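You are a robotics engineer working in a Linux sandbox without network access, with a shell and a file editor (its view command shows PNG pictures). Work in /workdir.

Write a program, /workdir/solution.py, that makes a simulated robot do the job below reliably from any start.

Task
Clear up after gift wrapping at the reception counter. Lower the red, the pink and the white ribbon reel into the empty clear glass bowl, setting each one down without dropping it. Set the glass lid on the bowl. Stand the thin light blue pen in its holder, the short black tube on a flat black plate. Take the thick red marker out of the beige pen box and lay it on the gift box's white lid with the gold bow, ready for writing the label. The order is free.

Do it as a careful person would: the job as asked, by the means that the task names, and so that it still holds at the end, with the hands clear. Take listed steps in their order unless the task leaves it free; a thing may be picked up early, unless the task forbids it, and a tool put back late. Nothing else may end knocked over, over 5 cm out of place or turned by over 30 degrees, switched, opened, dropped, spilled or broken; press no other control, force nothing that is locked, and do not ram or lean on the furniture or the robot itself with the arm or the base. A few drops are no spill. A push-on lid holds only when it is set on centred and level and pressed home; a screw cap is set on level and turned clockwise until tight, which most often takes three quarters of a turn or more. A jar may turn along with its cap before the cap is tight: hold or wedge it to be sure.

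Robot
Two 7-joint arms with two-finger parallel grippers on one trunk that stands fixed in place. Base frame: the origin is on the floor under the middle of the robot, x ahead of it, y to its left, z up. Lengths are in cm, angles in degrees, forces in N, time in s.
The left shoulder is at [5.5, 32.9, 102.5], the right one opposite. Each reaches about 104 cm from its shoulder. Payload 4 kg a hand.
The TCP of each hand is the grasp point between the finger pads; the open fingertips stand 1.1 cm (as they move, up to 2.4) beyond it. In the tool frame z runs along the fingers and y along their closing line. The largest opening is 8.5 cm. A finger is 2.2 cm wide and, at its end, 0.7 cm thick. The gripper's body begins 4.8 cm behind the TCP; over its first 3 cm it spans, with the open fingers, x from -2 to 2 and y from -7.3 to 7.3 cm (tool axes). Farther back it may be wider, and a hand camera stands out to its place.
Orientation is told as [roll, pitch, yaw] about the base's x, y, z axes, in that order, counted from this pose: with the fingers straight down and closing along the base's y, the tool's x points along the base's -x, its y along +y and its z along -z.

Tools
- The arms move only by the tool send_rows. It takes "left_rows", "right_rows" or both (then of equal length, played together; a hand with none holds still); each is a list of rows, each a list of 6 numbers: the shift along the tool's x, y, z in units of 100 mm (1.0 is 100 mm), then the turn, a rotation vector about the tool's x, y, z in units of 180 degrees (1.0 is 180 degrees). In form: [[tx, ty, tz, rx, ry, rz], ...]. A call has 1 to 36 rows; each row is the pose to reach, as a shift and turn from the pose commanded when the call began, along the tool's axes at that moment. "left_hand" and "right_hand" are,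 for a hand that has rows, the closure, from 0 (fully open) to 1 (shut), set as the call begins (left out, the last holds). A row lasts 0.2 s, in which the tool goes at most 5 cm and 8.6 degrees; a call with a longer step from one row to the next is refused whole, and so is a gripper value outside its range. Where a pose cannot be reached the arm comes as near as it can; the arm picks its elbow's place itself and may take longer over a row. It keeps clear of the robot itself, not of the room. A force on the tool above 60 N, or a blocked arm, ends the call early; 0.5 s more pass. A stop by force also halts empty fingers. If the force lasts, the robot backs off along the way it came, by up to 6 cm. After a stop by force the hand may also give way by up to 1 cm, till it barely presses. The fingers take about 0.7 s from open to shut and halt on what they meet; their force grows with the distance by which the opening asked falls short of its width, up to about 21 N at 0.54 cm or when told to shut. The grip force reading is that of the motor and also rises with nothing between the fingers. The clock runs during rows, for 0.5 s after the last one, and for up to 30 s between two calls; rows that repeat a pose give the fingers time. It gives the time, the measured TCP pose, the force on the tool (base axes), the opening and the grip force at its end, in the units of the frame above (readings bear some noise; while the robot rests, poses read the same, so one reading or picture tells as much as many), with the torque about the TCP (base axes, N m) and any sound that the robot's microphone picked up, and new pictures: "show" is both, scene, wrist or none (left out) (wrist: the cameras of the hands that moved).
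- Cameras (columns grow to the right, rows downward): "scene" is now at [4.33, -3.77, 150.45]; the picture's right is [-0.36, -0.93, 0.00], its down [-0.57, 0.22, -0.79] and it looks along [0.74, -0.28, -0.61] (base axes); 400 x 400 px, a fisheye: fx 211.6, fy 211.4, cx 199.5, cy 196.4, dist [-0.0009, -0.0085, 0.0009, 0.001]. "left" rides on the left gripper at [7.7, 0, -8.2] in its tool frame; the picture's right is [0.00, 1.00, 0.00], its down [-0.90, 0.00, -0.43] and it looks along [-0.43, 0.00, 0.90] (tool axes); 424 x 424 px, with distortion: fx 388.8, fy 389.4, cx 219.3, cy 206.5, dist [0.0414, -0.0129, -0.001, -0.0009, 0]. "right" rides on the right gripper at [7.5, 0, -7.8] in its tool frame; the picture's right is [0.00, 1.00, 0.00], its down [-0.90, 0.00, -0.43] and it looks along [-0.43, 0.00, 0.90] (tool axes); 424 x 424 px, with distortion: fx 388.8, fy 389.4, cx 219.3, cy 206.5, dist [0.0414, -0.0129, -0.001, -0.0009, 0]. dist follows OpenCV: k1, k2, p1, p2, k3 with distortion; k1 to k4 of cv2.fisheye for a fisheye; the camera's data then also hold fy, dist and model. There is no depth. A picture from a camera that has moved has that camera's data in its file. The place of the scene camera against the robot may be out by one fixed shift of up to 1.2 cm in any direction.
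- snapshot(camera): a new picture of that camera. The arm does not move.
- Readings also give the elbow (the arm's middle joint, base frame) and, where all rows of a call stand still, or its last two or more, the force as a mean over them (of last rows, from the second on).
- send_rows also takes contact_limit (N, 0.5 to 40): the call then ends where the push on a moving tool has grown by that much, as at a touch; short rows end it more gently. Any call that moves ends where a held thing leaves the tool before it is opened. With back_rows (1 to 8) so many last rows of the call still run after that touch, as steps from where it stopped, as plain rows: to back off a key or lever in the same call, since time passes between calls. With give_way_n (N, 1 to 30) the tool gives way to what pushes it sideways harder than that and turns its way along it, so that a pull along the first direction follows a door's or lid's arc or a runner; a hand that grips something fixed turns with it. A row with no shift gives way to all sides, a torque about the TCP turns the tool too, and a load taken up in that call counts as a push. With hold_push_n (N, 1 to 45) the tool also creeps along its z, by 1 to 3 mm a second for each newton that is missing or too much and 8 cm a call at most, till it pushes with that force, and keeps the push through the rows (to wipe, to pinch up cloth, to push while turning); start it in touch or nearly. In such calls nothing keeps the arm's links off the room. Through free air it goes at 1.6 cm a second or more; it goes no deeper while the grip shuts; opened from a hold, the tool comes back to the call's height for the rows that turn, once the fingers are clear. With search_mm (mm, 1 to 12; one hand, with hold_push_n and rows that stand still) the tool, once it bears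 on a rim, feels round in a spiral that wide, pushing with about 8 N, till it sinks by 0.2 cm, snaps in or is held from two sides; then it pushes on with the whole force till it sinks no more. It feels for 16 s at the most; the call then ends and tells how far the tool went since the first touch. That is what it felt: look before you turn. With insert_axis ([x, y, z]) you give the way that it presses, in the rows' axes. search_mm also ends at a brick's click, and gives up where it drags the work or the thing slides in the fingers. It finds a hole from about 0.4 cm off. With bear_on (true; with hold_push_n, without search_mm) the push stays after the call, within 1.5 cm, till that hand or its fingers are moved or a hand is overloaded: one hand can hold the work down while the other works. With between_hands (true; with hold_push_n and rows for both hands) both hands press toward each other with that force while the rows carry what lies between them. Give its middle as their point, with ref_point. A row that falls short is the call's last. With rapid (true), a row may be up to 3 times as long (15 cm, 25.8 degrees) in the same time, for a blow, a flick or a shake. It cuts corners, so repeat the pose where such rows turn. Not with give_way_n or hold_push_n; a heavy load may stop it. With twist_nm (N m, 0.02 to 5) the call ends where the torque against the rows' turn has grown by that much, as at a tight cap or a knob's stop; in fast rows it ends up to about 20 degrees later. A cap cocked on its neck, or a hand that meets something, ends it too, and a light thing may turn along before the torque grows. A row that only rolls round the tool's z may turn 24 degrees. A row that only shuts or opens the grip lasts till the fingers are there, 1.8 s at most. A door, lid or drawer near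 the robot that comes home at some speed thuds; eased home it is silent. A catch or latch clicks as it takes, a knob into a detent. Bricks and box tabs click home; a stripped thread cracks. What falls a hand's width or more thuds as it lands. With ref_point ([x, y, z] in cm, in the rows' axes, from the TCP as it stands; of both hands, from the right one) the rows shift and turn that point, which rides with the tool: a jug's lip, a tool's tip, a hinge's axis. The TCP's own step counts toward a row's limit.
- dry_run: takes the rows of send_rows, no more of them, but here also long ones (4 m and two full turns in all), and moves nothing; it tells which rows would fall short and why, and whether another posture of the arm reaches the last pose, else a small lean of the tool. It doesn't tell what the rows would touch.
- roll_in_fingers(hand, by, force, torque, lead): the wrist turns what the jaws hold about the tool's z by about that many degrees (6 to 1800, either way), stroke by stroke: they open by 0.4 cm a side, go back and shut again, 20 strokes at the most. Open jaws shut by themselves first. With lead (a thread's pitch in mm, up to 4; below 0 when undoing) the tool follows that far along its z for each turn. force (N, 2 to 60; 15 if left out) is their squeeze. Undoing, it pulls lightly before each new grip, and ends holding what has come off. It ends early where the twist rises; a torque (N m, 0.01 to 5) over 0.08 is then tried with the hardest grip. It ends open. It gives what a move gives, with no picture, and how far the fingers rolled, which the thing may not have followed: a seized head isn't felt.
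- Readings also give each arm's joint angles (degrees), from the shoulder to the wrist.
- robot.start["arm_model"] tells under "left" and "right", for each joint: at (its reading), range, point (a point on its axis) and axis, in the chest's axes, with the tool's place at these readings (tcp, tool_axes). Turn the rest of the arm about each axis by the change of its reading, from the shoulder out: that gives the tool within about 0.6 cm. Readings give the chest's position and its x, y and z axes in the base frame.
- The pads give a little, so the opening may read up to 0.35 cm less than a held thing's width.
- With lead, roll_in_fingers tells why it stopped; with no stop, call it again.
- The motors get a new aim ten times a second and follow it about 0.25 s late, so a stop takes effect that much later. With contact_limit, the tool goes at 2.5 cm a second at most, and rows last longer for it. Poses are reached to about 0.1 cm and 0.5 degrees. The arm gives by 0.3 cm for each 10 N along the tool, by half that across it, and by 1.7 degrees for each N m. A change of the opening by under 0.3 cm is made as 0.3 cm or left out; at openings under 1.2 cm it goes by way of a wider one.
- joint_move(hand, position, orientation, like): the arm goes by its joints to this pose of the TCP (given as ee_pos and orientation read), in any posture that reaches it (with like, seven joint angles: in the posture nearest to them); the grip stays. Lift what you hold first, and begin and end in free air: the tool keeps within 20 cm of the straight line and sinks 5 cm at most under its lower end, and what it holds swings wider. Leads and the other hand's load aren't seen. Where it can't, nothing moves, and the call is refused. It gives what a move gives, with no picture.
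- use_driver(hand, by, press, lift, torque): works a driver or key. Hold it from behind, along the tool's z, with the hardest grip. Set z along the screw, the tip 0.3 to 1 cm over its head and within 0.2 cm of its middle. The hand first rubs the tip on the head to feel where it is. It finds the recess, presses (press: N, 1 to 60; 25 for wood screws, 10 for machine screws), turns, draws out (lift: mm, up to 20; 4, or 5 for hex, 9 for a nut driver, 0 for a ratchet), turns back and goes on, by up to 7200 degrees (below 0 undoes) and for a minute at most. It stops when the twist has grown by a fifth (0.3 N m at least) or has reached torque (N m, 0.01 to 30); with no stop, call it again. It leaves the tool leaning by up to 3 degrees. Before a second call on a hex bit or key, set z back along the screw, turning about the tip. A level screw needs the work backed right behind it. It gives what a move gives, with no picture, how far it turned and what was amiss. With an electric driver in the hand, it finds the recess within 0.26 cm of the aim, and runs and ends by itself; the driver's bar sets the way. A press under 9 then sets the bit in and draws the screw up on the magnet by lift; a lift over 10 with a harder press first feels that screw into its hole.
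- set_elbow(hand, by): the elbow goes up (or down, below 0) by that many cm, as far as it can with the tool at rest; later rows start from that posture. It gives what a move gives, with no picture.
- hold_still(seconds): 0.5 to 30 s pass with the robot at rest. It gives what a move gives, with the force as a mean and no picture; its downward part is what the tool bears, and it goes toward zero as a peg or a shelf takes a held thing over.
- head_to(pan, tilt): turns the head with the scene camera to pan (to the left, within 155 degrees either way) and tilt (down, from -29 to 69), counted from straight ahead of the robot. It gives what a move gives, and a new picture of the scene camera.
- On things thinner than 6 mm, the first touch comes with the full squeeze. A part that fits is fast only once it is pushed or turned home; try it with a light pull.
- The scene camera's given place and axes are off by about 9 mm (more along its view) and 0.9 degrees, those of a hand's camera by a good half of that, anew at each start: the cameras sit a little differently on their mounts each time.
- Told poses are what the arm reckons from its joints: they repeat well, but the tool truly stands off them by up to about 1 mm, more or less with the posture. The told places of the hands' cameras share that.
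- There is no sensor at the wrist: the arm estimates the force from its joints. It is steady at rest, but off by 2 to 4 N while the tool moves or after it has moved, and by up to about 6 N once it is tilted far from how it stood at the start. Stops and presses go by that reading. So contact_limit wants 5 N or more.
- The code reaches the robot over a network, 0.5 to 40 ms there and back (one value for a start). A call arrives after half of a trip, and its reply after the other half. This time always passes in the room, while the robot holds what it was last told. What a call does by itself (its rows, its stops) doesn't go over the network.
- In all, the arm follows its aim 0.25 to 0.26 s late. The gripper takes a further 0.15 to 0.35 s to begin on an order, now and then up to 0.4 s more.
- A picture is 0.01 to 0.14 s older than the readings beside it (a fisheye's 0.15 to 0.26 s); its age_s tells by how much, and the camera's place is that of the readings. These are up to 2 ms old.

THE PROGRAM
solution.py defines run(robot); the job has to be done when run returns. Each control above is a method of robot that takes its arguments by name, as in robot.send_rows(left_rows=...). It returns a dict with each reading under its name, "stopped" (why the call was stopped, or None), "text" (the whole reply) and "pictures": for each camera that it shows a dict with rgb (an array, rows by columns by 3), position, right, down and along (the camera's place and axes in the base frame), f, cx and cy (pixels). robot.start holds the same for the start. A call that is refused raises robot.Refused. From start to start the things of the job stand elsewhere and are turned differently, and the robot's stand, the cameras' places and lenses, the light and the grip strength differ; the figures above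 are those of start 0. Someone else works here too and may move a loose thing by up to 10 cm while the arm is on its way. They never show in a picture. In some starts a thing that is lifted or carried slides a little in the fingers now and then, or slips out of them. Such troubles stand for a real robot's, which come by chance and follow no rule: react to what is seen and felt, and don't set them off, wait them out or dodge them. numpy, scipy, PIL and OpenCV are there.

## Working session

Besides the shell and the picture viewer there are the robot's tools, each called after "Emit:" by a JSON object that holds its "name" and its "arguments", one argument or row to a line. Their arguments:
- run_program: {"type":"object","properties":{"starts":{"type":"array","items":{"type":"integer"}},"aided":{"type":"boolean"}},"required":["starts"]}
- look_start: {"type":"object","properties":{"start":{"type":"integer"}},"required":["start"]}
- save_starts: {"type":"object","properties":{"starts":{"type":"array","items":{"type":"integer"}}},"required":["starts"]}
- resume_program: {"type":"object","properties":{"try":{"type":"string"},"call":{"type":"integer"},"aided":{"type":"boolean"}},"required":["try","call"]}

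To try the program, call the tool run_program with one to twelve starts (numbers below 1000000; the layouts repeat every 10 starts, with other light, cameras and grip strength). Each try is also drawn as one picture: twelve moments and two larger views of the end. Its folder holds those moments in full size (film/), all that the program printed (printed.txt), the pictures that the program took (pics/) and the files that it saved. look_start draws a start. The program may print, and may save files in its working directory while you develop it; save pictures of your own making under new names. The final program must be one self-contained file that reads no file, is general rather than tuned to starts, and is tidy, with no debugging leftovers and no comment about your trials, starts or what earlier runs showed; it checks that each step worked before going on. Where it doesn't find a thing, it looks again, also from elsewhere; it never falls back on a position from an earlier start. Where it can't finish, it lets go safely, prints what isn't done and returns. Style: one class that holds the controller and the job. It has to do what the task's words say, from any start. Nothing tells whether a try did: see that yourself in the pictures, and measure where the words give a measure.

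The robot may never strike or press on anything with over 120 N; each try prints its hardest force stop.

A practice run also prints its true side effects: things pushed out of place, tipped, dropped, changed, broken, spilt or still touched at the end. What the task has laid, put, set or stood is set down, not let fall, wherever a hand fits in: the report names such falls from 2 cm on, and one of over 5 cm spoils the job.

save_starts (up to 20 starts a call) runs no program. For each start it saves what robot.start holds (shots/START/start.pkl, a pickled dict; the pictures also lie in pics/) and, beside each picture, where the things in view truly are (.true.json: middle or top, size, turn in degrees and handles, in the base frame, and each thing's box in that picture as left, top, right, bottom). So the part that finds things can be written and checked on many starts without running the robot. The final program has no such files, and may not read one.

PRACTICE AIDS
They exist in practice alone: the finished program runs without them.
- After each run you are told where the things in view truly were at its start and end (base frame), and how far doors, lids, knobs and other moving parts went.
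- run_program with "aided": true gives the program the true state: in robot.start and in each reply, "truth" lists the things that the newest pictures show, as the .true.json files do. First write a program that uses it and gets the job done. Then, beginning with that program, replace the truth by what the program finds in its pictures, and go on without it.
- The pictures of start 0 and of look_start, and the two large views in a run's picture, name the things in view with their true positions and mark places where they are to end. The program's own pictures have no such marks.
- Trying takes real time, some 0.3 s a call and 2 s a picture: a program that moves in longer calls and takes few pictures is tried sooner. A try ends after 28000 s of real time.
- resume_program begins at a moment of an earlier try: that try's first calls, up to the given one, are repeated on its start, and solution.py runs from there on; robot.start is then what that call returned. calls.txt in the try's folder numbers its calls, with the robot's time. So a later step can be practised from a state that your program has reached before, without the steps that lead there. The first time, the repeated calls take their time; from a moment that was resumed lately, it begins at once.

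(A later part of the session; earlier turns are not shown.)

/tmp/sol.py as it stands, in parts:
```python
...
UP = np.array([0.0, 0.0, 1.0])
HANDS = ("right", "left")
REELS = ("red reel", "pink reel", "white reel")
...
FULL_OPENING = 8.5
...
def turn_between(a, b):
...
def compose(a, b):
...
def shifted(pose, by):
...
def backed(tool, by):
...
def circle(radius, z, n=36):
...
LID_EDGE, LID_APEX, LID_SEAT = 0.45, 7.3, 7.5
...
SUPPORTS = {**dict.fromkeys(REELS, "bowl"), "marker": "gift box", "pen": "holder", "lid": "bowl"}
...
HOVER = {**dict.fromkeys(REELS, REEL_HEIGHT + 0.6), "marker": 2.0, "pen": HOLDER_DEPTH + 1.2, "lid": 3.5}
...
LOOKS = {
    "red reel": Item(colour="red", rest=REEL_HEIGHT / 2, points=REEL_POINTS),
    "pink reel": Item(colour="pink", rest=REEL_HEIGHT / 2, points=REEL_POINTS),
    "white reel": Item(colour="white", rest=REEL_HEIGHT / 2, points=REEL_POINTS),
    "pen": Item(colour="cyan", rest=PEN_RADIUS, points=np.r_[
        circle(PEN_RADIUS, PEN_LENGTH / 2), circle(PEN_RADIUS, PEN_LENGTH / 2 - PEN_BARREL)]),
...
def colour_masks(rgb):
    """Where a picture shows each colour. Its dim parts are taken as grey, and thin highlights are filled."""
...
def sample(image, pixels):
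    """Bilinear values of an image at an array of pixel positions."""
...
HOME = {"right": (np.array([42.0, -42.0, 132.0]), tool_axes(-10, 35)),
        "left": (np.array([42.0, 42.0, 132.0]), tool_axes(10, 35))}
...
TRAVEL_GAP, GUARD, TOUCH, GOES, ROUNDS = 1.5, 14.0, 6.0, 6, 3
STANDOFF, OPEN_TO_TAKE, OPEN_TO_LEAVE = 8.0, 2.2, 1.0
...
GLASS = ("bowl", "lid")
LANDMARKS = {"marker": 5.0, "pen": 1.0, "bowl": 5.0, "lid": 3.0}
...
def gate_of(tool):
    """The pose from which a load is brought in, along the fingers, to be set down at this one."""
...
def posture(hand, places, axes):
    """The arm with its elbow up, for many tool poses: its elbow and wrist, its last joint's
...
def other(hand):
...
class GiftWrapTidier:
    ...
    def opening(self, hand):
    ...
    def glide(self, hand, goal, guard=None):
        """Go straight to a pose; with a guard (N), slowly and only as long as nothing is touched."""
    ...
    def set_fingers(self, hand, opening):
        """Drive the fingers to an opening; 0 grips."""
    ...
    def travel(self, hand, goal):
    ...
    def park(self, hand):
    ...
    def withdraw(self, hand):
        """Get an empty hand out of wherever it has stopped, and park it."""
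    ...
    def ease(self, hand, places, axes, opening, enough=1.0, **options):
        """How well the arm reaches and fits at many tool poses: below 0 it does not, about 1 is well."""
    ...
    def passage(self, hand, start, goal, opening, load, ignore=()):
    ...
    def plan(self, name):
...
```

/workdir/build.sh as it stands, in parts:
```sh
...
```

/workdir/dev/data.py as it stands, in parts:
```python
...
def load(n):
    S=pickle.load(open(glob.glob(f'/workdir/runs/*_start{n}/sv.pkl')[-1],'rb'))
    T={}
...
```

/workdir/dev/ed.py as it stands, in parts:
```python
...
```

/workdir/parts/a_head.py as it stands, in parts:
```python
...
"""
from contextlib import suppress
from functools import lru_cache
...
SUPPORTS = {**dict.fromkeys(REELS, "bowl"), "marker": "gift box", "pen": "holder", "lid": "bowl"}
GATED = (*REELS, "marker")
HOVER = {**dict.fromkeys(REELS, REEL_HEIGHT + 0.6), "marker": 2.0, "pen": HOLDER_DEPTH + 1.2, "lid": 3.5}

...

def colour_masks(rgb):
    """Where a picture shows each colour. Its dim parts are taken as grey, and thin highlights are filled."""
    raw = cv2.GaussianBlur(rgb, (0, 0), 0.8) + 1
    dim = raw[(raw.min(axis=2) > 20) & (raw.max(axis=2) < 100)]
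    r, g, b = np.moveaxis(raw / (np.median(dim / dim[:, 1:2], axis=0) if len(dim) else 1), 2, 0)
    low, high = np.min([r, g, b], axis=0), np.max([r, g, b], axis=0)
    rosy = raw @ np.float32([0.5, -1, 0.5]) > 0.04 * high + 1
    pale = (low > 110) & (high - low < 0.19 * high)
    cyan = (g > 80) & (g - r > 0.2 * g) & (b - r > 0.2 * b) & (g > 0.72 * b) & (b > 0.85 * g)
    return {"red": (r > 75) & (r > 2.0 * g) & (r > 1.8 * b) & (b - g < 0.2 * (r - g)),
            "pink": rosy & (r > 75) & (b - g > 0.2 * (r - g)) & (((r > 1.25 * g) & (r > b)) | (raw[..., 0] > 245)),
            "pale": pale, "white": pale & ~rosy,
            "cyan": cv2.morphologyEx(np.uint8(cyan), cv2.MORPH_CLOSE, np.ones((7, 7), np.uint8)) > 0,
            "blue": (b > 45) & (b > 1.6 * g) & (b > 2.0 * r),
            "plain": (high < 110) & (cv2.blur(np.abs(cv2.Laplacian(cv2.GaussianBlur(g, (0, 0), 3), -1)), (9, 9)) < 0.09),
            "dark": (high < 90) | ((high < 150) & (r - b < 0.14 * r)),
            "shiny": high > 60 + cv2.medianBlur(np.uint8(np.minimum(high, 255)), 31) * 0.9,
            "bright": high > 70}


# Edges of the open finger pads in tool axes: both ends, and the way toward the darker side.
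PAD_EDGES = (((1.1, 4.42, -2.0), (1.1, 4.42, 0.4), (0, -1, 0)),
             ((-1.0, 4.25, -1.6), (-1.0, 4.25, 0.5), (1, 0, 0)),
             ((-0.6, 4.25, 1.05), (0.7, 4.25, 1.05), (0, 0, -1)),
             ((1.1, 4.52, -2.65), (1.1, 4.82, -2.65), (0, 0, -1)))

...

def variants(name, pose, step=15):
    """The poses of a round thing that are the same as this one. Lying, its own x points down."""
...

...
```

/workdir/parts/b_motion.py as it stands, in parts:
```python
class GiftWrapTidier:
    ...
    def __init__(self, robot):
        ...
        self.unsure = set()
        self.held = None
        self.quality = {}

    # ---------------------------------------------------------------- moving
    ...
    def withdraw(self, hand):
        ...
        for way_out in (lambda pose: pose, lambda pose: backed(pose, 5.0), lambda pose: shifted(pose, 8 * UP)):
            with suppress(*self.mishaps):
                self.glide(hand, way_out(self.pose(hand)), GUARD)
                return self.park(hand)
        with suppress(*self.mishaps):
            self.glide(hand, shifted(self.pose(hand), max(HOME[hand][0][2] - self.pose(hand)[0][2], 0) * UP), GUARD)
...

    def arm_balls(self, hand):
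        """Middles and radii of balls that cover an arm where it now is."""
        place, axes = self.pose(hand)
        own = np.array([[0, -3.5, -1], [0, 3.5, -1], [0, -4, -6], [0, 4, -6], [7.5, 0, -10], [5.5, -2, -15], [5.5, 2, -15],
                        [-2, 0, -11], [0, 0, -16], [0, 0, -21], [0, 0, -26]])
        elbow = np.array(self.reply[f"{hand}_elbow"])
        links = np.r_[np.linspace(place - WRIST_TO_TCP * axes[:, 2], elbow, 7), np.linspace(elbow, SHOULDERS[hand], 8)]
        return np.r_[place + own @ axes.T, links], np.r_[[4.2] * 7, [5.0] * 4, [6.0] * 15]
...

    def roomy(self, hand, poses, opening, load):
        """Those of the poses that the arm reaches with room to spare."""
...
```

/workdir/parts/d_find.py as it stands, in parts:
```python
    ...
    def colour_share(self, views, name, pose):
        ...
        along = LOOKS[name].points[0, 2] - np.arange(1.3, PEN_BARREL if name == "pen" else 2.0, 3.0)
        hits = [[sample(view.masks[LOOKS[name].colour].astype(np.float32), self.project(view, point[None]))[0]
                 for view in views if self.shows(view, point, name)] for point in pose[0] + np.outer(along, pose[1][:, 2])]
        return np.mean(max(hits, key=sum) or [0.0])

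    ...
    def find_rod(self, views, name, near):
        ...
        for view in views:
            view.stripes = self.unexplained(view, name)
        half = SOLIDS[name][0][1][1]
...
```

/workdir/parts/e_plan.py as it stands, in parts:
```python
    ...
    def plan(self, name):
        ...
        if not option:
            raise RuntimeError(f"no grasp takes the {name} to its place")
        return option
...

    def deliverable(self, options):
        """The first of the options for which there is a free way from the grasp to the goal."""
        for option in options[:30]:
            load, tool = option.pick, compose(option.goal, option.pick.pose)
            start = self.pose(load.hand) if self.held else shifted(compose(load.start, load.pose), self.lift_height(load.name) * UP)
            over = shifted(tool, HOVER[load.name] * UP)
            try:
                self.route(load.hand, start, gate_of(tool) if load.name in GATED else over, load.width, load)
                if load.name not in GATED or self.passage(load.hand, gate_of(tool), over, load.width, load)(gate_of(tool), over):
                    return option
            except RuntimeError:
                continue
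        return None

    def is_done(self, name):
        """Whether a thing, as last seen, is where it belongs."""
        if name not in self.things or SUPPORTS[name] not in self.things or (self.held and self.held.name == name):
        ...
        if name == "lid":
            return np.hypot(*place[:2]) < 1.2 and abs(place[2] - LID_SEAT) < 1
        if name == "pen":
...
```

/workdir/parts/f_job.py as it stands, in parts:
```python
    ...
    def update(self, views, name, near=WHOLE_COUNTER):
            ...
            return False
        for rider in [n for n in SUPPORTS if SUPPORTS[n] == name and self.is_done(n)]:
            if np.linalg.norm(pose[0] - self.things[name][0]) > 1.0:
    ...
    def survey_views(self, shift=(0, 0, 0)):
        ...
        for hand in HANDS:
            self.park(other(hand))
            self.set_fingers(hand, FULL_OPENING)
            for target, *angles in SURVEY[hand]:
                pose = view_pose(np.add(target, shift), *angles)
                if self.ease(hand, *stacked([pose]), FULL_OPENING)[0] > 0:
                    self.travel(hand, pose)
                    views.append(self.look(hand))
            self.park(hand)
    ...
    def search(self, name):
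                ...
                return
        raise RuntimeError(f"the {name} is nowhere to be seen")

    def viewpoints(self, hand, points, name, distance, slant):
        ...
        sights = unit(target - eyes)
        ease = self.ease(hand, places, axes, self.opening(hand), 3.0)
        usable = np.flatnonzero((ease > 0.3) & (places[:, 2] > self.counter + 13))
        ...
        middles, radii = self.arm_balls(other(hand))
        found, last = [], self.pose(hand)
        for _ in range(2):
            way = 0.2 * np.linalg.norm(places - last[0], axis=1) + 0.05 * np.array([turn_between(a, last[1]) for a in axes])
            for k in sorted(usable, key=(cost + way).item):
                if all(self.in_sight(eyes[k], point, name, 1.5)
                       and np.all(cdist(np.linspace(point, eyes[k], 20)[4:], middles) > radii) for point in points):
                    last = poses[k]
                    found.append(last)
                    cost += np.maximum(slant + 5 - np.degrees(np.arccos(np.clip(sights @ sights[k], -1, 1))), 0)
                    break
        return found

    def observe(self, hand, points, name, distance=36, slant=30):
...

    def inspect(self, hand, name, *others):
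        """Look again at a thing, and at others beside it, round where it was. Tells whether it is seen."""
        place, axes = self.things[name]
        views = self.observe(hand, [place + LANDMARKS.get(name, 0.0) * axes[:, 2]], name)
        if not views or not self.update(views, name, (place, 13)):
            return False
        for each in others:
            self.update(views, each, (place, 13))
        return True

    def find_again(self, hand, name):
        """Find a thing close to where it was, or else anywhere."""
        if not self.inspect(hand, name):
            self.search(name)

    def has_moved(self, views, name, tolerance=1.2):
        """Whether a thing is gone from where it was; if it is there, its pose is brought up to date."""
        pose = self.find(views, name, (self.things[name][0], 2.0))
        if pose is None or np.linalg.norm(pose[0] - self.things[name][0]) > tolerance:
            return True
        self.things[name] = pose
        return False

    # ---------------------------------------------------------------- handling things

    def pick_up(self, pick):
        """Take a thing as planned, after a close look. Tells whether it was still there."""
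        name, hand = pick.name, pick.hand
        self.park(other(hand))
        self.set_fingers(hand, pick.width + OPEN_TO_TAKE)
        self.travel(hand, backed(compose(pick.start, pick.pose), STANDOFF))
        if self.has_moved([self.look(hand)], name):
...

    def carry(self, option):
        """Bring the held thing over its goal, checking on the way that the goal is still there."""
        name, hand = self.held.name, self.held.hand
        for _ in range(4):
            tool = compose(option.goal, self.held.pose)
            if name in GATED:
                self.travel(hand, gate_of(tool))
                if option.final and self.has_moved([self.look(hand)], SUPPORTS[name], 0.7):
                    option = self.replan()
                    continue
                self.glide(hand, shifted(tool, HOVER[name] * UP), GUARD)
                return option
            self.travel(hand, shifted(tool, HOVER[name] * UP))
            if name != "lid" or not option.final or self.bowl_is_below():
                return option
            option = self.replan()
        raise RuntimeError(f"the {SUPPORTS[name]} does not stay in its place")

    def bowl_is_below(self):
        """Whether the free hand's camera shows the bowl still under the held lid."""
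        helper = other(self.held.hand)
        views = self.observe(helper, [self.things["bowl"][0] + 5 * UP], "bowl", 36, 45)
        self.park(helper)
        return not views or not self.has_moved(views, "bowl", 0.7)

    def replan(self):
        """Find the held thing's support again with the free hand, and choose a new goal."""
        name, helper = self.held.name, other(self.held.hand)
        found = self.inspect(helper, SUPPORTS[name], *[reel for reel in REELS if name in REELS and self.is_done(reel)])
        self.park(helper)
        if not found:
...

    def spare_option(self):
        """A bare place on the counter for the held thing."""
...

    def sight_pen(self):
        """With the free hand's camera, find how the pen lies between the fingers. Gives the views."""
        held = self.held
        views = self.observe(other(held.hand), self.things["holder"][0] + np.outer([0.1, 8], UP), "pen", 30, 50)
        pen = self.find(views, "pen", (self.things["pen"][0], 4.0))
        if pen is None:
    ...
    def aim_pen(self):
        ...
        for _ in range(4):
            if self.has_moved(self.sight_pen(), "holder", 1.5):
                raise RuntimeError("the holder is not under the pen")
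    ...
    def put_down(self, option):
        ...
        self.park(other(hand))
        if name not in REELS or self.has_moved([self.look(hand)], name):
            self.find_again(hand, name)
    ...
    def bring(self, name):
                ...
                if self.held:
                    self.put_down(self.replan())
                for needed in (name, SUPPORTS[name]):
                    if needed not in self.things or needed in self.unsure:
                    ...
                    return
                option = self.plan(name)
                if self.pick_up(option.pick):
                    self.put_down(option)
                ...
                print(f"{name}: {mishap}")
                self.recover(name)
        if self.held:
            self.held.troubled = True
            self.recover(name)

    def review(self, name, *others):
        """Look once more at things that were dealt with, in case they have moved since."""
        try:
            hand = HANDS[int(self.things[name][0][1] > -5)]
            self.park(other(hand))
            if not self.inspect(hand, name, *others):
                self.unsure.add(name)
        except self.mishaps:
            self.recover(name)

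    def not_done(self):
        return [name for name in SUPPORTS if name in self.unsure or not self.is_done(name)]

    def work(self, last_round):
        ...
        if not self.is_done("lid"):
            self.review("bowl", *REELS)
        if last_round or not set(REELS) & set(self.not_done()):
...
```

View /workdir/pics/m.png

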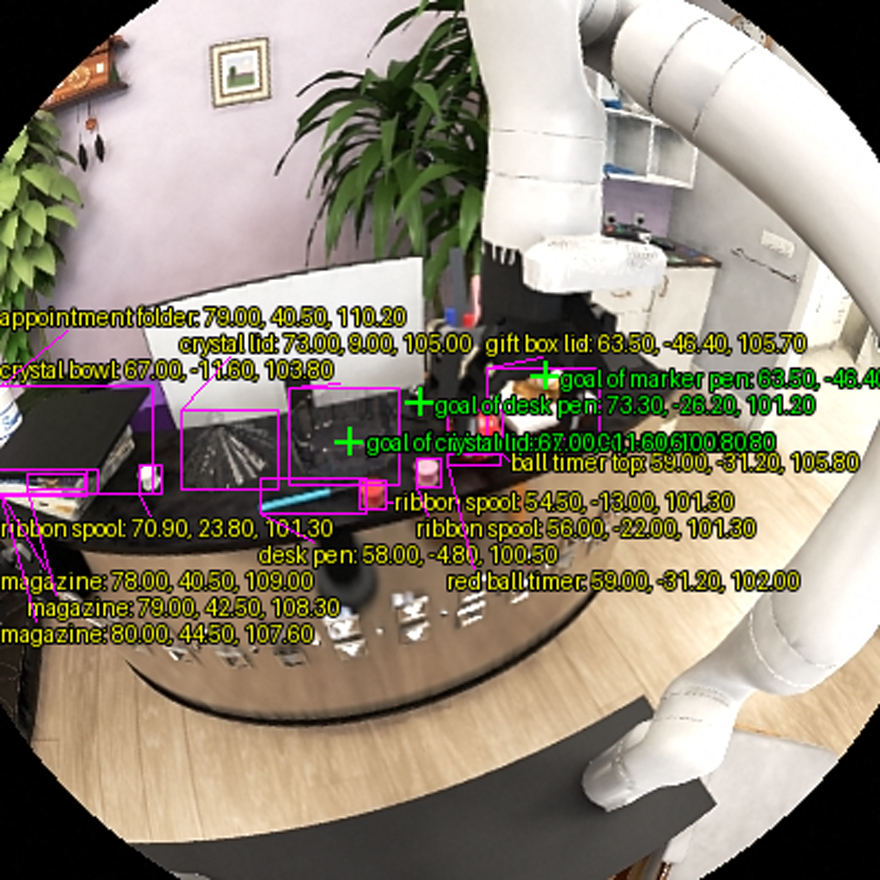

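```bash
cd /workdir/dev; python3 - <<'EOF'
from ed import *
# masks
swap('a_head','def colour_masks(rgb):','# Edges of the open finger pads','''def colour_masks(rgb):
    """Where a picture shows each colour. Its dim parts are taken as grey, and thin highlights are filled."""
    def filled(mask):
        return cv2.morphologyEx(np.uint8(mask), cv2.MORPH_CLOSE, np.ones((5, 5), np.uint8)) > 0

    raw = cv2.GaussianBlur(rgb, (0, 0), 0.8) + 1
    dim = raw[(raw.min(axis=2) > 20) & (raw.max(axis=2) < 100)]
    r, g, b = np.moveaxis(raw / (np.median(dim / dim[:, 1:2], axis=0) if len(dim) else 1), 2, 0)
    low, high = np.min([r, g, b], axis=0), np.max([r, g, b], axis=0)
    rosy = raw @ np.float32([0.5, -1, 0.5]) > 0.04 * high + 1
    pale = (low > 110) & (high - low < 0.19 * high)
    grain = cv2.blur(np.abs(cv2.Laplacian(cv2.GaussianBlur(g, (0, 0), 3), -1)), (9, 9))
    return {"red": filled((r > 75) & (r > 2.0 * g) & (r > 1.8 * b) & (b - g < 0.2 * (r - g))),
            "pink": rosy & (r > 75) & (b - g > 0.2 * (r - g)) & (((r > 1.25 * g) & (r > b)) | (raw[..., 0] > 245)),
            "pale": pale,
            "white": pale & ~rosy,
            "cyan": filled((g > 80) & (r < 0.8 * g) & (r < 0.8 * b) & (g > 0.72 * b) & (b > 0.85 * g)),
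            "blue": filled((b > 45) & (b > 1.6 * g) & (b > 2.0 * r)),
            "plain": (high < 110) & (grain < 0.09),
            "dark": (high < 90) | ((high < 150) & (r - b < 0.14 * r)),
            "shiny": high > 60 + cv2.medianBlur(np.uint8(np.minimum(high, 255)), 31) * 0.9,
            "bright": high > 70}


''')
sub('d_find','''            view.stripes = self.unexplained(view, name)''','''            view.stripes = self.unexplained(view, name)''')
sub('d_find','''        hits = [[sample(view.masks[LOOKS[name].colour].astype(np.float32), self.project(view, point[None]))[0]
                 for view in views if self.shows(view, point, name)] for point in pose[0] + np.outer(along, pose[1][:, 2])]
''','''        hits = [[sample(np.float32(view.masks[LOOKS[name].colour]), self.project(view, point + circle(0.3, 0, 4))).max()
                 for view in views if self.shows(view, point, name)] for point in pose[0] + np.outer(along, pose[1][:, 2])]
''')
sub('a_head','from contextlib import suppress','from contextlib import contextmanager, suppress')
sub('a_head','GATED = (*REELS, "marker")\n','')
sub('a_head','        self.held = None\n','        self.held = None\n        self.supposed = {}\n') if 0 else None
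sub('b_motion','        self.held = None\n        self.quality','        self.held = None\n        self.supposed = {}\n        self.quality')
swap('b_motion','    def arm_balls(','        own = np.array([[0, -3.5','''    @contextmanager
    def supposing(self, poses):
        """Reckon for a while as if hands stood at these poses."""
        before, self.supposed = self.supposed, {**self.supposed, **poses}
        try:
            yield
        finally:
            self.supposed = before

    def arm_balls(self, hand):
        """Middles and radii of balls that cover an arm."""
        place, axes = self.supposed.get(hand) or self.pose(hand)
''')
sub('b_motion','''        elbow = np.array(self.reply[f"{hand}_elbow"])
        links''','''        elbow = posture(hand, place[None], axes[None]).elbow[0] if hand in self.supposed else self.reply[f"{hand}_elbow"]
        links''')
sub('b_motion','''    def roomy(''','''    def has_route(self, *way, **options):
        try:
            return bool(self.route(*way, **options))
        except RuntimeError:
            return False

    def roomy(''')
# planning
swap('e_plan','    def deliverable(','    def is_done(','''    def deliverable(self, options):
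        """The first of the options with a free way to the goal and, for the pen, a sight of it there."""
        for option in options[:40]:
            load, tool = option.pick, compose(option.goal, option.pick.pose)
            hand, gate, over = load.hand, gate_of(tool), shifted(tool, HOVER[load.name] * UP)
            start = self.pose(hand) if self.held else shifted(compose(load.start, load.pose), self.lift_height(load.name) * UP)
            if load.name != "pen":
                if self.passage(hand, gate, over, load.width, load)(gate, over) and self.has_route(hand, start, gate, load.width, load):
                    return option
            elif self.has_route(hand, start, over, load.width, load):
                with self.supposing({hand: over}):
                    if not option.final or len(self.viewpoints(other(hand), *self.pen_sight())) == 2:
                        return option
        return None

''')
sub('f_job','''        found, last = [], self.pose(hand)
        for _ in range(2):
            way = 0.2 * np.linalg.norm(places - last[0], axis=1) + 0.05 * np.array([turn_between(a, last[1]) for a in axes])
            for k in sorted(usable, key=(cost + way).item):
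                if all(self.in_sight(eyes[k], point, name, 1.5)
                       and np.all(cdist(np.linspace(point, eyes[k], 20)[4:], middles) > radii) for point in points):
                    last = poses[k]
                    found.append(last)
                    cost += np.maximum(slant + 5 - np.degrees(np.arccos(np.clip(sights @ sights[k], -1, 1))), 0)
                    break
        return found
''','''
        def clear(k):
            return all(self.in_sight(eyes[k], point, name, 1.5)
                       and np.all(cdist(np.linspace(point, eyes[k], 20)[4:], middles) > radii) for point in points)

        found, last = [], self.supposed.get(hand) or self.pose(hand)
        for _ in range(2):
            way = 0.2 * np.linalg.norm(places - last[0], axis=1) + 0.05 * np.array([turn_between(a, last[1]) for a in axes])
            for k in islice(filter(clear, sorted(usable, key=(cost + way).item)), 5):
                if self.has_route(hand, last, poses[k], FULL_OPENING):
                    last = poses[k]
                    found.append(last)
                    apart = np.degrees(np.arccos(np.clip(sights @ sights[k], -1, 1)))
                    cost, usable = cost + np.maximum(slant + 5 - apart, 0), usable[apart[usable] > 12]
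                    break
        return found
''')
sub('f_job','ease = self.ease(hand, places, axes, self.opening(hand), 3.0)','ease = self.ease(hand, places, axes, FULL_OPENING, 3.0)')
sub('f_job','''        raise RuntimeError(f"the {name} is nowhere to be seen")''','''        raise LookupError(f"the {name} is nowhere to be seen")''')
swap('f_job','    def find_again(','    # ---------------------------------------------------------------- handling','''    def find_again(self, hand, name):
        """Find a thing close to where it was, or else anywhere. Tells whether it has moved."""
        before = self.things[name]
        if not self.inspect(hand, name):
            self.search(name)
        return differs(before, self.things[name], 0.6)

    def is_there(self, views, name, tolerance):
        """Whether the views show a thing where it was. All but glass, which they show less well, is brought up to date."""
        pose = self.find(views, name, (self.things[name][0], 2.0))
        if pose is None or differs(self.things[name], pose, tolerance):
            return False
        if name not in GLASS:
            self.things[name] = pose
        return True

    def riders(self, name):
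        """The things that have been put in or on this one."""
        return [rider for rider in SUPPORTS if SUPPORTS[rider] == name and self.is_done(rider)]

''')
sub('f_job','for rider in [n for n in SUPPORTS if SUPPORTS[n] == name and self.is_done(n)]:','for rider in self.riders(name):')
sub('a_head','''def variants(''','''def differs(pose, other_pose, tolerance):
    """Whether a round thing has shifted, or its axis has turned, between two poses."""
    return np.linalg.norm(pose[0] - other_pose[0]) > tolerance or abs(pose[1][:, 2] @ other_pose[1][:, 2]) < 0.995


def variants(''')
sub('f_job','''        self.park(other(hand))
        self.set_fingers(hand, pick.width + OPEN_TO_TAKE)
        self.travel(hand, backed(compose(pick.start, pick.pose), STANDOFF))
        if self.has_moved([self.look(hand)], name):
            self.find_again(hand, name)
            return False
''','''        self.approach(pick)
        if not self.is_there([self.look(hand)], name, 0.6 if name in GLASS else 1.2):
            if self.find_again(hand, name):
                return False
            self.approach(pick)
''')
sub('f_job','''    def pick_up(''','''    def approach(self, pick):
        self.park(other(pick.hand))
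        self.set_fingers(pick.hand, pick.width + OPEN_TO_TAKE)
        self.travel(pick.hand, backed(compose(pick.start, pick.pose), STANDOFF))

    def pick_up(''')
swap('f_job','    def carry(','    def spare_option(','''    def carry(self, option):
        """Bring the held thing over its goal, checking on the way that the goal is still there."""
        name, hand, support = self.held.name, self.held.hand, SUPPORTS[self.held.name]
        if name == "pen":
            self.travel(hand, shifted(compose(option.goal, self.held.pose), HOVER[name] * UP))
            return option
        for _ in range(4):
            tool, before = compose(option.goal, self.held.pose), self.things.get(support)
            self.travel(hand, gate_of(tool))
            if option.final:
                views = [self.look(hand)]
                if not any(self.is_there(views, each, 0.7) for each in (support, *self.riders(support))):
                    new_option = self.replan()
                    if support in self.unsure or differs(before, self.things[support], 0.6):
                        option = new_option
                        continue
            self.glide(hand, shifted(tool, HOVER[name] * UP), GUARD)
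            return option
        raise RuntimeError(f"the {support} does not stay in its place")

    def replan(self):
        """Find the held thing's support again with the free hand, and choose a new goal."""
        support, helper = SUPPORTS[self.held.name], other(self.held.hand)
        if not self.inspect(helper, support, *self.riders(support)):
            self.unsure.add(support)
        self.park(helper)
        goals = [] if support in self.unsure else self.goals(self.held.name)
        return self.deliverable(self.options([self.held], goals, True)) or self.spare_option()

''')
sub('f_job','''        views = self.observe(other(held.hand), self.things["holder"][0] + np.outer([0.1, 8], UP), "pen", 30, 50)
''','''        views = self.observe(other(held.hand), *self.pen_sight())
''')
sub('f_job','''    def sight_pen(''','''    def pen_sight(self):
        """What to look at, from how far and how steeply, to see the pen over its holder."""
        return self.things["holder"][0] + np.outer([0.1, 8], UP), "pen", 30, 50

    def sight_pen(''')
sub('f_job','''if self.has_moved(self.sight_pen(), "holder", 1.5):''','''if not self.is_there(self.sight_pen(), "holder", 1.5):''')
sub('f_job','''        if name not in REELS or self.has_moved([self.look(hand)], name):''','''        if name not in REELS or not self.is_there([self.look(hand)], name, 1.2):''')
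sub('f_job','''        with suppress(*self.mishaps):
            self.put_down(self.spare_option())
''','''        with suppress(*self.mishaps):
            self.withdraw(other(hand))
            self.put_down(self.spare_option())
''')
sub('f_job','''                option = self.plan(name)
''','''                with self.supposing(HOME):
                    option = self.plan(name)
''')
sub('f_job','''                self.recover(name)
        if self.held:
            self.held.troubled''','''                self.recover(name)
                if isinstance(mishap, LookupError):
                    break
        if self.held:
            self.held.troubled''')
sub('e_plan','''            raise RuntimeError(f"no grasp takes''','''            raise LookupError(f"no grasp takes''')
sub('e_plan','np.hypot(*place[:2]) < 1.2 and abs(place[2] - LID_SEAT)','np.hypot(*place[:2]) < 0.9 and abs(place[2] - LID_SEAT)')
EOF
grep -n 'has_moved\|GATED\|bowl_is_below' ../parts/*.py; cat p1.py
```

```text
from off import *
import functools
def world(n):
    S,G=load(n); j=fresh(); T=j.things; I=np.eye(3)
    for k in REELS: T[k]=(G[k.split()[0]],I)
    T['pen']=(G['pen'],lying_axes(90)); T['marker']=(G['marker'],I); T['blue marker']=(G['blue'],I); T['timer']=(G['timer']+[0,0,2.1],I)
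    T['holder']=(G['holder']+[0,0,3.6],turn(UP,G['holder_yaw'])); T['gift box']=(G['gift']-[0,0,.4],turn(UP,-85)); T['pen box']=(G['box']+[0,0,6.8],turn(UP,-90))
    T['bowl']=(G['bowl']-[0,0,3.8],I); T['lid']=(G['lid']-[0,0,5],I); T['folder']=(G['folder']+[0,0,.8],turn(UP,-16))
    V=views_of(j,S); j.calibrate_roughly(V); j.find_counter(V); j.counter=100.
    return j
def ats(R):
    z=R[:,2]; az=azimuth_of(z); t=angle_between(z,-UP); return '(%.0f,%.0f,%.0f)'%(az,t,azimuth_of(tool_axes(az,t).T@R[:,0]))
def show(j,o,dt):
    p=o.pick; a=compose(p.start,p.pose); b=compose(o.goal,p.pose); name=p.name
    rel=(o.goal[0]-j.things[SUPPORTS[name]][0])[:2] if o.final else o.goal[0][:2]
    print(' ',name.split()[0],p.hand[0],'' if o.final else 'RELAY',ats(a[1]),ats(b[1]),'%.2f %.2f'%(p.ease,o.ease),end=';')
if __name__=='__main__':
  for n in map(int,sys.argv[1].split(',')):
    j=world(n); print('\n',n,j.things['bowl'][0][:2],j.things['white reel'][0][:2],end='')
    for name in (sys.argv[2].split(',') if len(sys.argv)>2 else REELS+('marker','pen','lid')):
        for k in range(3):
            t=time.time()
            try: o=j.plan(name)
            except RuntimeError as e: print('  ',e,time.time()-t); break
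            show(j,o,time.time()-t); j.things[name]=o.goal
            if o.final: break
```

```bash
cd /workdir/dev; python3 - <<'EOF'
from ed import *
swap('f_job','    def carry(','    def spare_option(','''    def carry(self, option):
        """Bring the held thing over its goal, checking on the way that the goal is still there."""
        name, hand = self.held.name, self.held.hand
        witnesses = (SUPPORTS[name], *REELS) if name == "lid" else (SUPPORTS[name],)
        for _ in range(4):
            tool = compose(option.goal, self.held.pose)
            if name == "pen":
                self.travel(hand, shifted(tool, HOVER[name] * UP))
                return option
            self.travel(hand, gate_of(tool))
            views = [self.look(hand)] if option.final else []
            if views and not any(self.is_there(views, each, 0.7) for each in witnesses if each == SUPPORTS[name] or self.is_done(each)):
                if self.support_has_moved():
                    option = self.new_option()
                    continue
            self.glide(hand, shifted(tool, HOVER[name] * UP), GUARD)
            return option
        raise RuntimeError(f"the {SUPPORTS[name]} does not stay in its place")

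    def support_has_moved(self):
        """Look with the free hand at what the held thing is to go on."""
        support, helper = SUPPORTS[self.held.name], other(self.held.hand)
        before = self.things[support]
        self.inspect(helper, support, *self.riders(support))
        self.park(helper)
        return support in self.unsure or differs(before, self.things[support], 0.6)

    def new_option(self):
        """A goal for the held thing, or else a bare place."""
        goals = [] if SUPPORTS[self.held.name] in self.unsure else self.goals(self.held.name)
        return self.deliverable(self.options([self.held], goals, True)) or self.spare_option()

''')
sub('f_job','''                    self.put_down(self.replan())
''','''                    self.support_has_moved()
                    self.put_down(self.new_option())
''')
swap('f_job','    def inspect(','    def find_again(','''    def inspect(self, hand, name, *others):
        """Look again at a thing, and at others beside it, round where it was. Tells whether it is seen."""
        place, axes = self.things[name]
        views = self.observe(hand, [place + LANDMARKS.get(name, 0.0) * axes[:, 2]], name)
        self.unsure.update((name, *others))
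        for each in (name, *others) if views else ():
            self.update(views, each, (place, 13))
        return name not in self.unsure

''')
swap('f_job','    def review(','    def not_done(','''    def review(self, name, *others):
        """Look once more at things that were dealt with, in case they have moved since."""
        if name in self.things and name not in self.unsure:
            hand = HANDS[int(self.things[name][0][1] > -5)]
            try:
                self.park(other(hand))
                self.inspect(hand, name, *others)
            except self.mishaps:
                self.recover(name)

''')
sub('f_job','self.review("bowl", *REELS)','self.review("bowl", *self.riders("bowl"))')
sub('f_job','return [name for name in SUPPORTS if name in self.unsure or not self.is_done(name)]','return [name for name in SUPPORTS if self.unsure & {name, SUPPORTS[name]} or not self.is_done(name)]')
EOF
sed -i 's/try: o=j.plan(name)/try:\n                with j.supposing(HOME): o=j.plan(name)/; s/except RuntimeError as e/except (RuntimeError,LookupError) as e/' p1.py; sed -i "s#glob.glob(f'/workdir/runs/\*_start{n}/sv.pkl')\[-1\]#sorted(glob.glob(f'/workdir/runs/*_start{n}/sv.pkl'))[0]#" data.py; time python3 p1.py 20,21,22,23,24,25,26,27,28,29; nproc
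```

```text
 20 [ 67.  -11.6] [70.9 23.8]  red r  (0,30,0) (-45,30,-0) 1.23 1.00;  pink r  (-105,10,-0) (0,10,0) 1.21 0.92;  white r  (45,40,0) (90,40,0) 0.82 0.58;  marker r  (20,55,-0) (-45,35,-180) 0.83 0.90;  pen l  (-90,20,180) (-15,70,-0) 1.15 1.30;  lid r  (10,40,0) (0,40,0) 1.30 1.47;
 21 [ 70.9 -11.1] [56.4 10.9]  red r  (0,25,0) (-15,25,0) 1.23 0.59;  pink r  (-70,35,-0) (60,35,0) 1.23 0.57;  white r  (15,15,0) (0,15,0) 1.24 0.54;  marker r  (20,55,-0) (-45,35,-180) 0.83 0.90;  pen l  (-90,20,180) (-15,70,-0) 1.15 1.30;  lid r  (10,40,0) (0,40,0) 1.30 1.47;
 22 [ 72.  -11.6] [60.1  8.6]  red r  (-35,25,-0) (-15,25,0) 1.23 0.59;  pink r  (-20,35,0) (60,35,0) 1.23 0.57;  white r  (30,15,-0) (0,15,0) 1.21 0.54;  marker r  (20,55,180) (-60,35,-0) 0.83 0.90;  pen l  (-90,30,180) (-30,60,-0) 1.14 1.12;  lid r  (25,40,-0) (0,40,0) 1.30 1.47;
 23 [ 72.  -11.6] [58.5 -3.9]  red r  (0,25,0) (-15,25,0) 1.23 0.59;  pink r  (-20,35,0) (60,35,0) 1.23 0.57;  white r  (0,15,0) (0,15,0) 1.24 0.54;  marker r  (20,55,-0) (-45,35,-180) 0.83 0.90;  pen l  (-90,20,180) (-60,70,-0) 0.79 0.89;  lid r  (15,50,0) (0,50,0) 1.30 1.47;
 24 [ 75.7 -12. ] [86.6 22.2]  red r  (0,25,0) (0,25,0) 1.23 0.42;  pink r  (-35,35,-0) (60,35,0) 1.23 0.48;  white l RELAY (35,45,-0) (0,45,0) 0.18 0.19;  white r  (-30,35,-0) (-30,35,-0) 1.23 0.46;  marker r  (20,55,-0) (-45,35,-180) 0.83 0.90;  pen l  (-90,20,180) (-60,70,-0) 0.43 0.47;  lid r  (15,45,0) (0,45,0) 1.30 1.47;
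 25 [ 67.  -11.6] [73.8 21.5]  red r  (0,30,0) (-45,30,-0) 1.23 1.00;  pink r  (50,15,0) (0,15,0) 0.26 0.27;  white r  (40,40,-0) (90,40,0) 0.28 0.30;  marker r  (20,55,-0) (-45,35,-180) 0.83 0.90;  pen l  (-90,20,180) (-60,70,-0) 1.15 1.30;  lid r  (10,40,0) (0,40,0) 1.30 1.47;
 26 [ 67.  -11.6] [53.  -6.6]  red r  (0,30,0) (-45,30,-0) 1.23 1.00;  pink r  (-105,10,-0) (0,10,0) 1.21 0.92;  white r  (0,20,0) (60,20,-0) 1.24 1.25;  marker r  (20,55,-0) (-45,35,-180) 0.83 0.90;  pen l  (-90,20,180) (-60,70,-0) 1.15 1.29;  lid r  (10,40,0) (0,40,0) 1.30 1.47;
 27 [ 67.  -16.6] [60.9 21. ]  red r  (0,15,0) (-30,15,-0) 1.24 1.04;  pink r  (-20,30,-0) (90,30,0) 1.23 0.95;  white r  (20,30,0) (0,30,0) 1.23 0.96;  marker r  (20,55,-0) (-45,35,-180) 0.83 0.90;  pen l  (-90,20,180) (-60,70,-0) 1.15 1.02;  lid r  (5,35,-0) (0,35,0) 1.30 1.47;
 28 [ 72.  -11.6] [71.5 24.8]  red r  (0,25,0) (-15,25,0) 1.23 0.59;  pink r  (-20,35,0) (60,35,0) 1.23 0.57;  white l RELAY (50,30,0) (45,30,-0) 1.23 0.59;  white r  (40,15,-0) (0,15,0) 0.65 0.51;  marker r  (20,55,-0) (-45,35,-180) 0.83 0.90;  pen l RELAY (-90,30,180) (60,30,-180) 1.14 1.29;  pen r  (60,30,-180) (45,60,-0) 1.14 1.29;  lid r  (15,45,0) (0,45,0) 1.30 1.47;
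 29 [ 70.6 -10.7] [76.8 22.7]  red r  (0,30,0) (-15,30,0) 1.23 0.63;  pink r  (-40,20,-0) (-30,20,0) 1.24 0.59;  white l RELAY (45,35,0) (0,35,0) 1.02 1.13;  white r  (-30,30,0) (75,30,0) 1.23 1.07;  marker r  (20,55,-0) (-45,35,-180) 0.83 0.90;  pen l  (-90,20,180) (-15,70,-0) 1.15 1.30;  lid r  (10,40,0) (0,40,0) 1.30 1.47;2
real	2m24.690s
user	3m1.492s
sys	0m0.288s
```

```bash
cd /workdir; cat dev/full.py; ./build.sh full
```

```text
def run(robot):
    j = Debug(Spy(robot))
    try:
        j.tidy()
    except Exception:
        j.log(traceback.format_exc())
    j.save()
```

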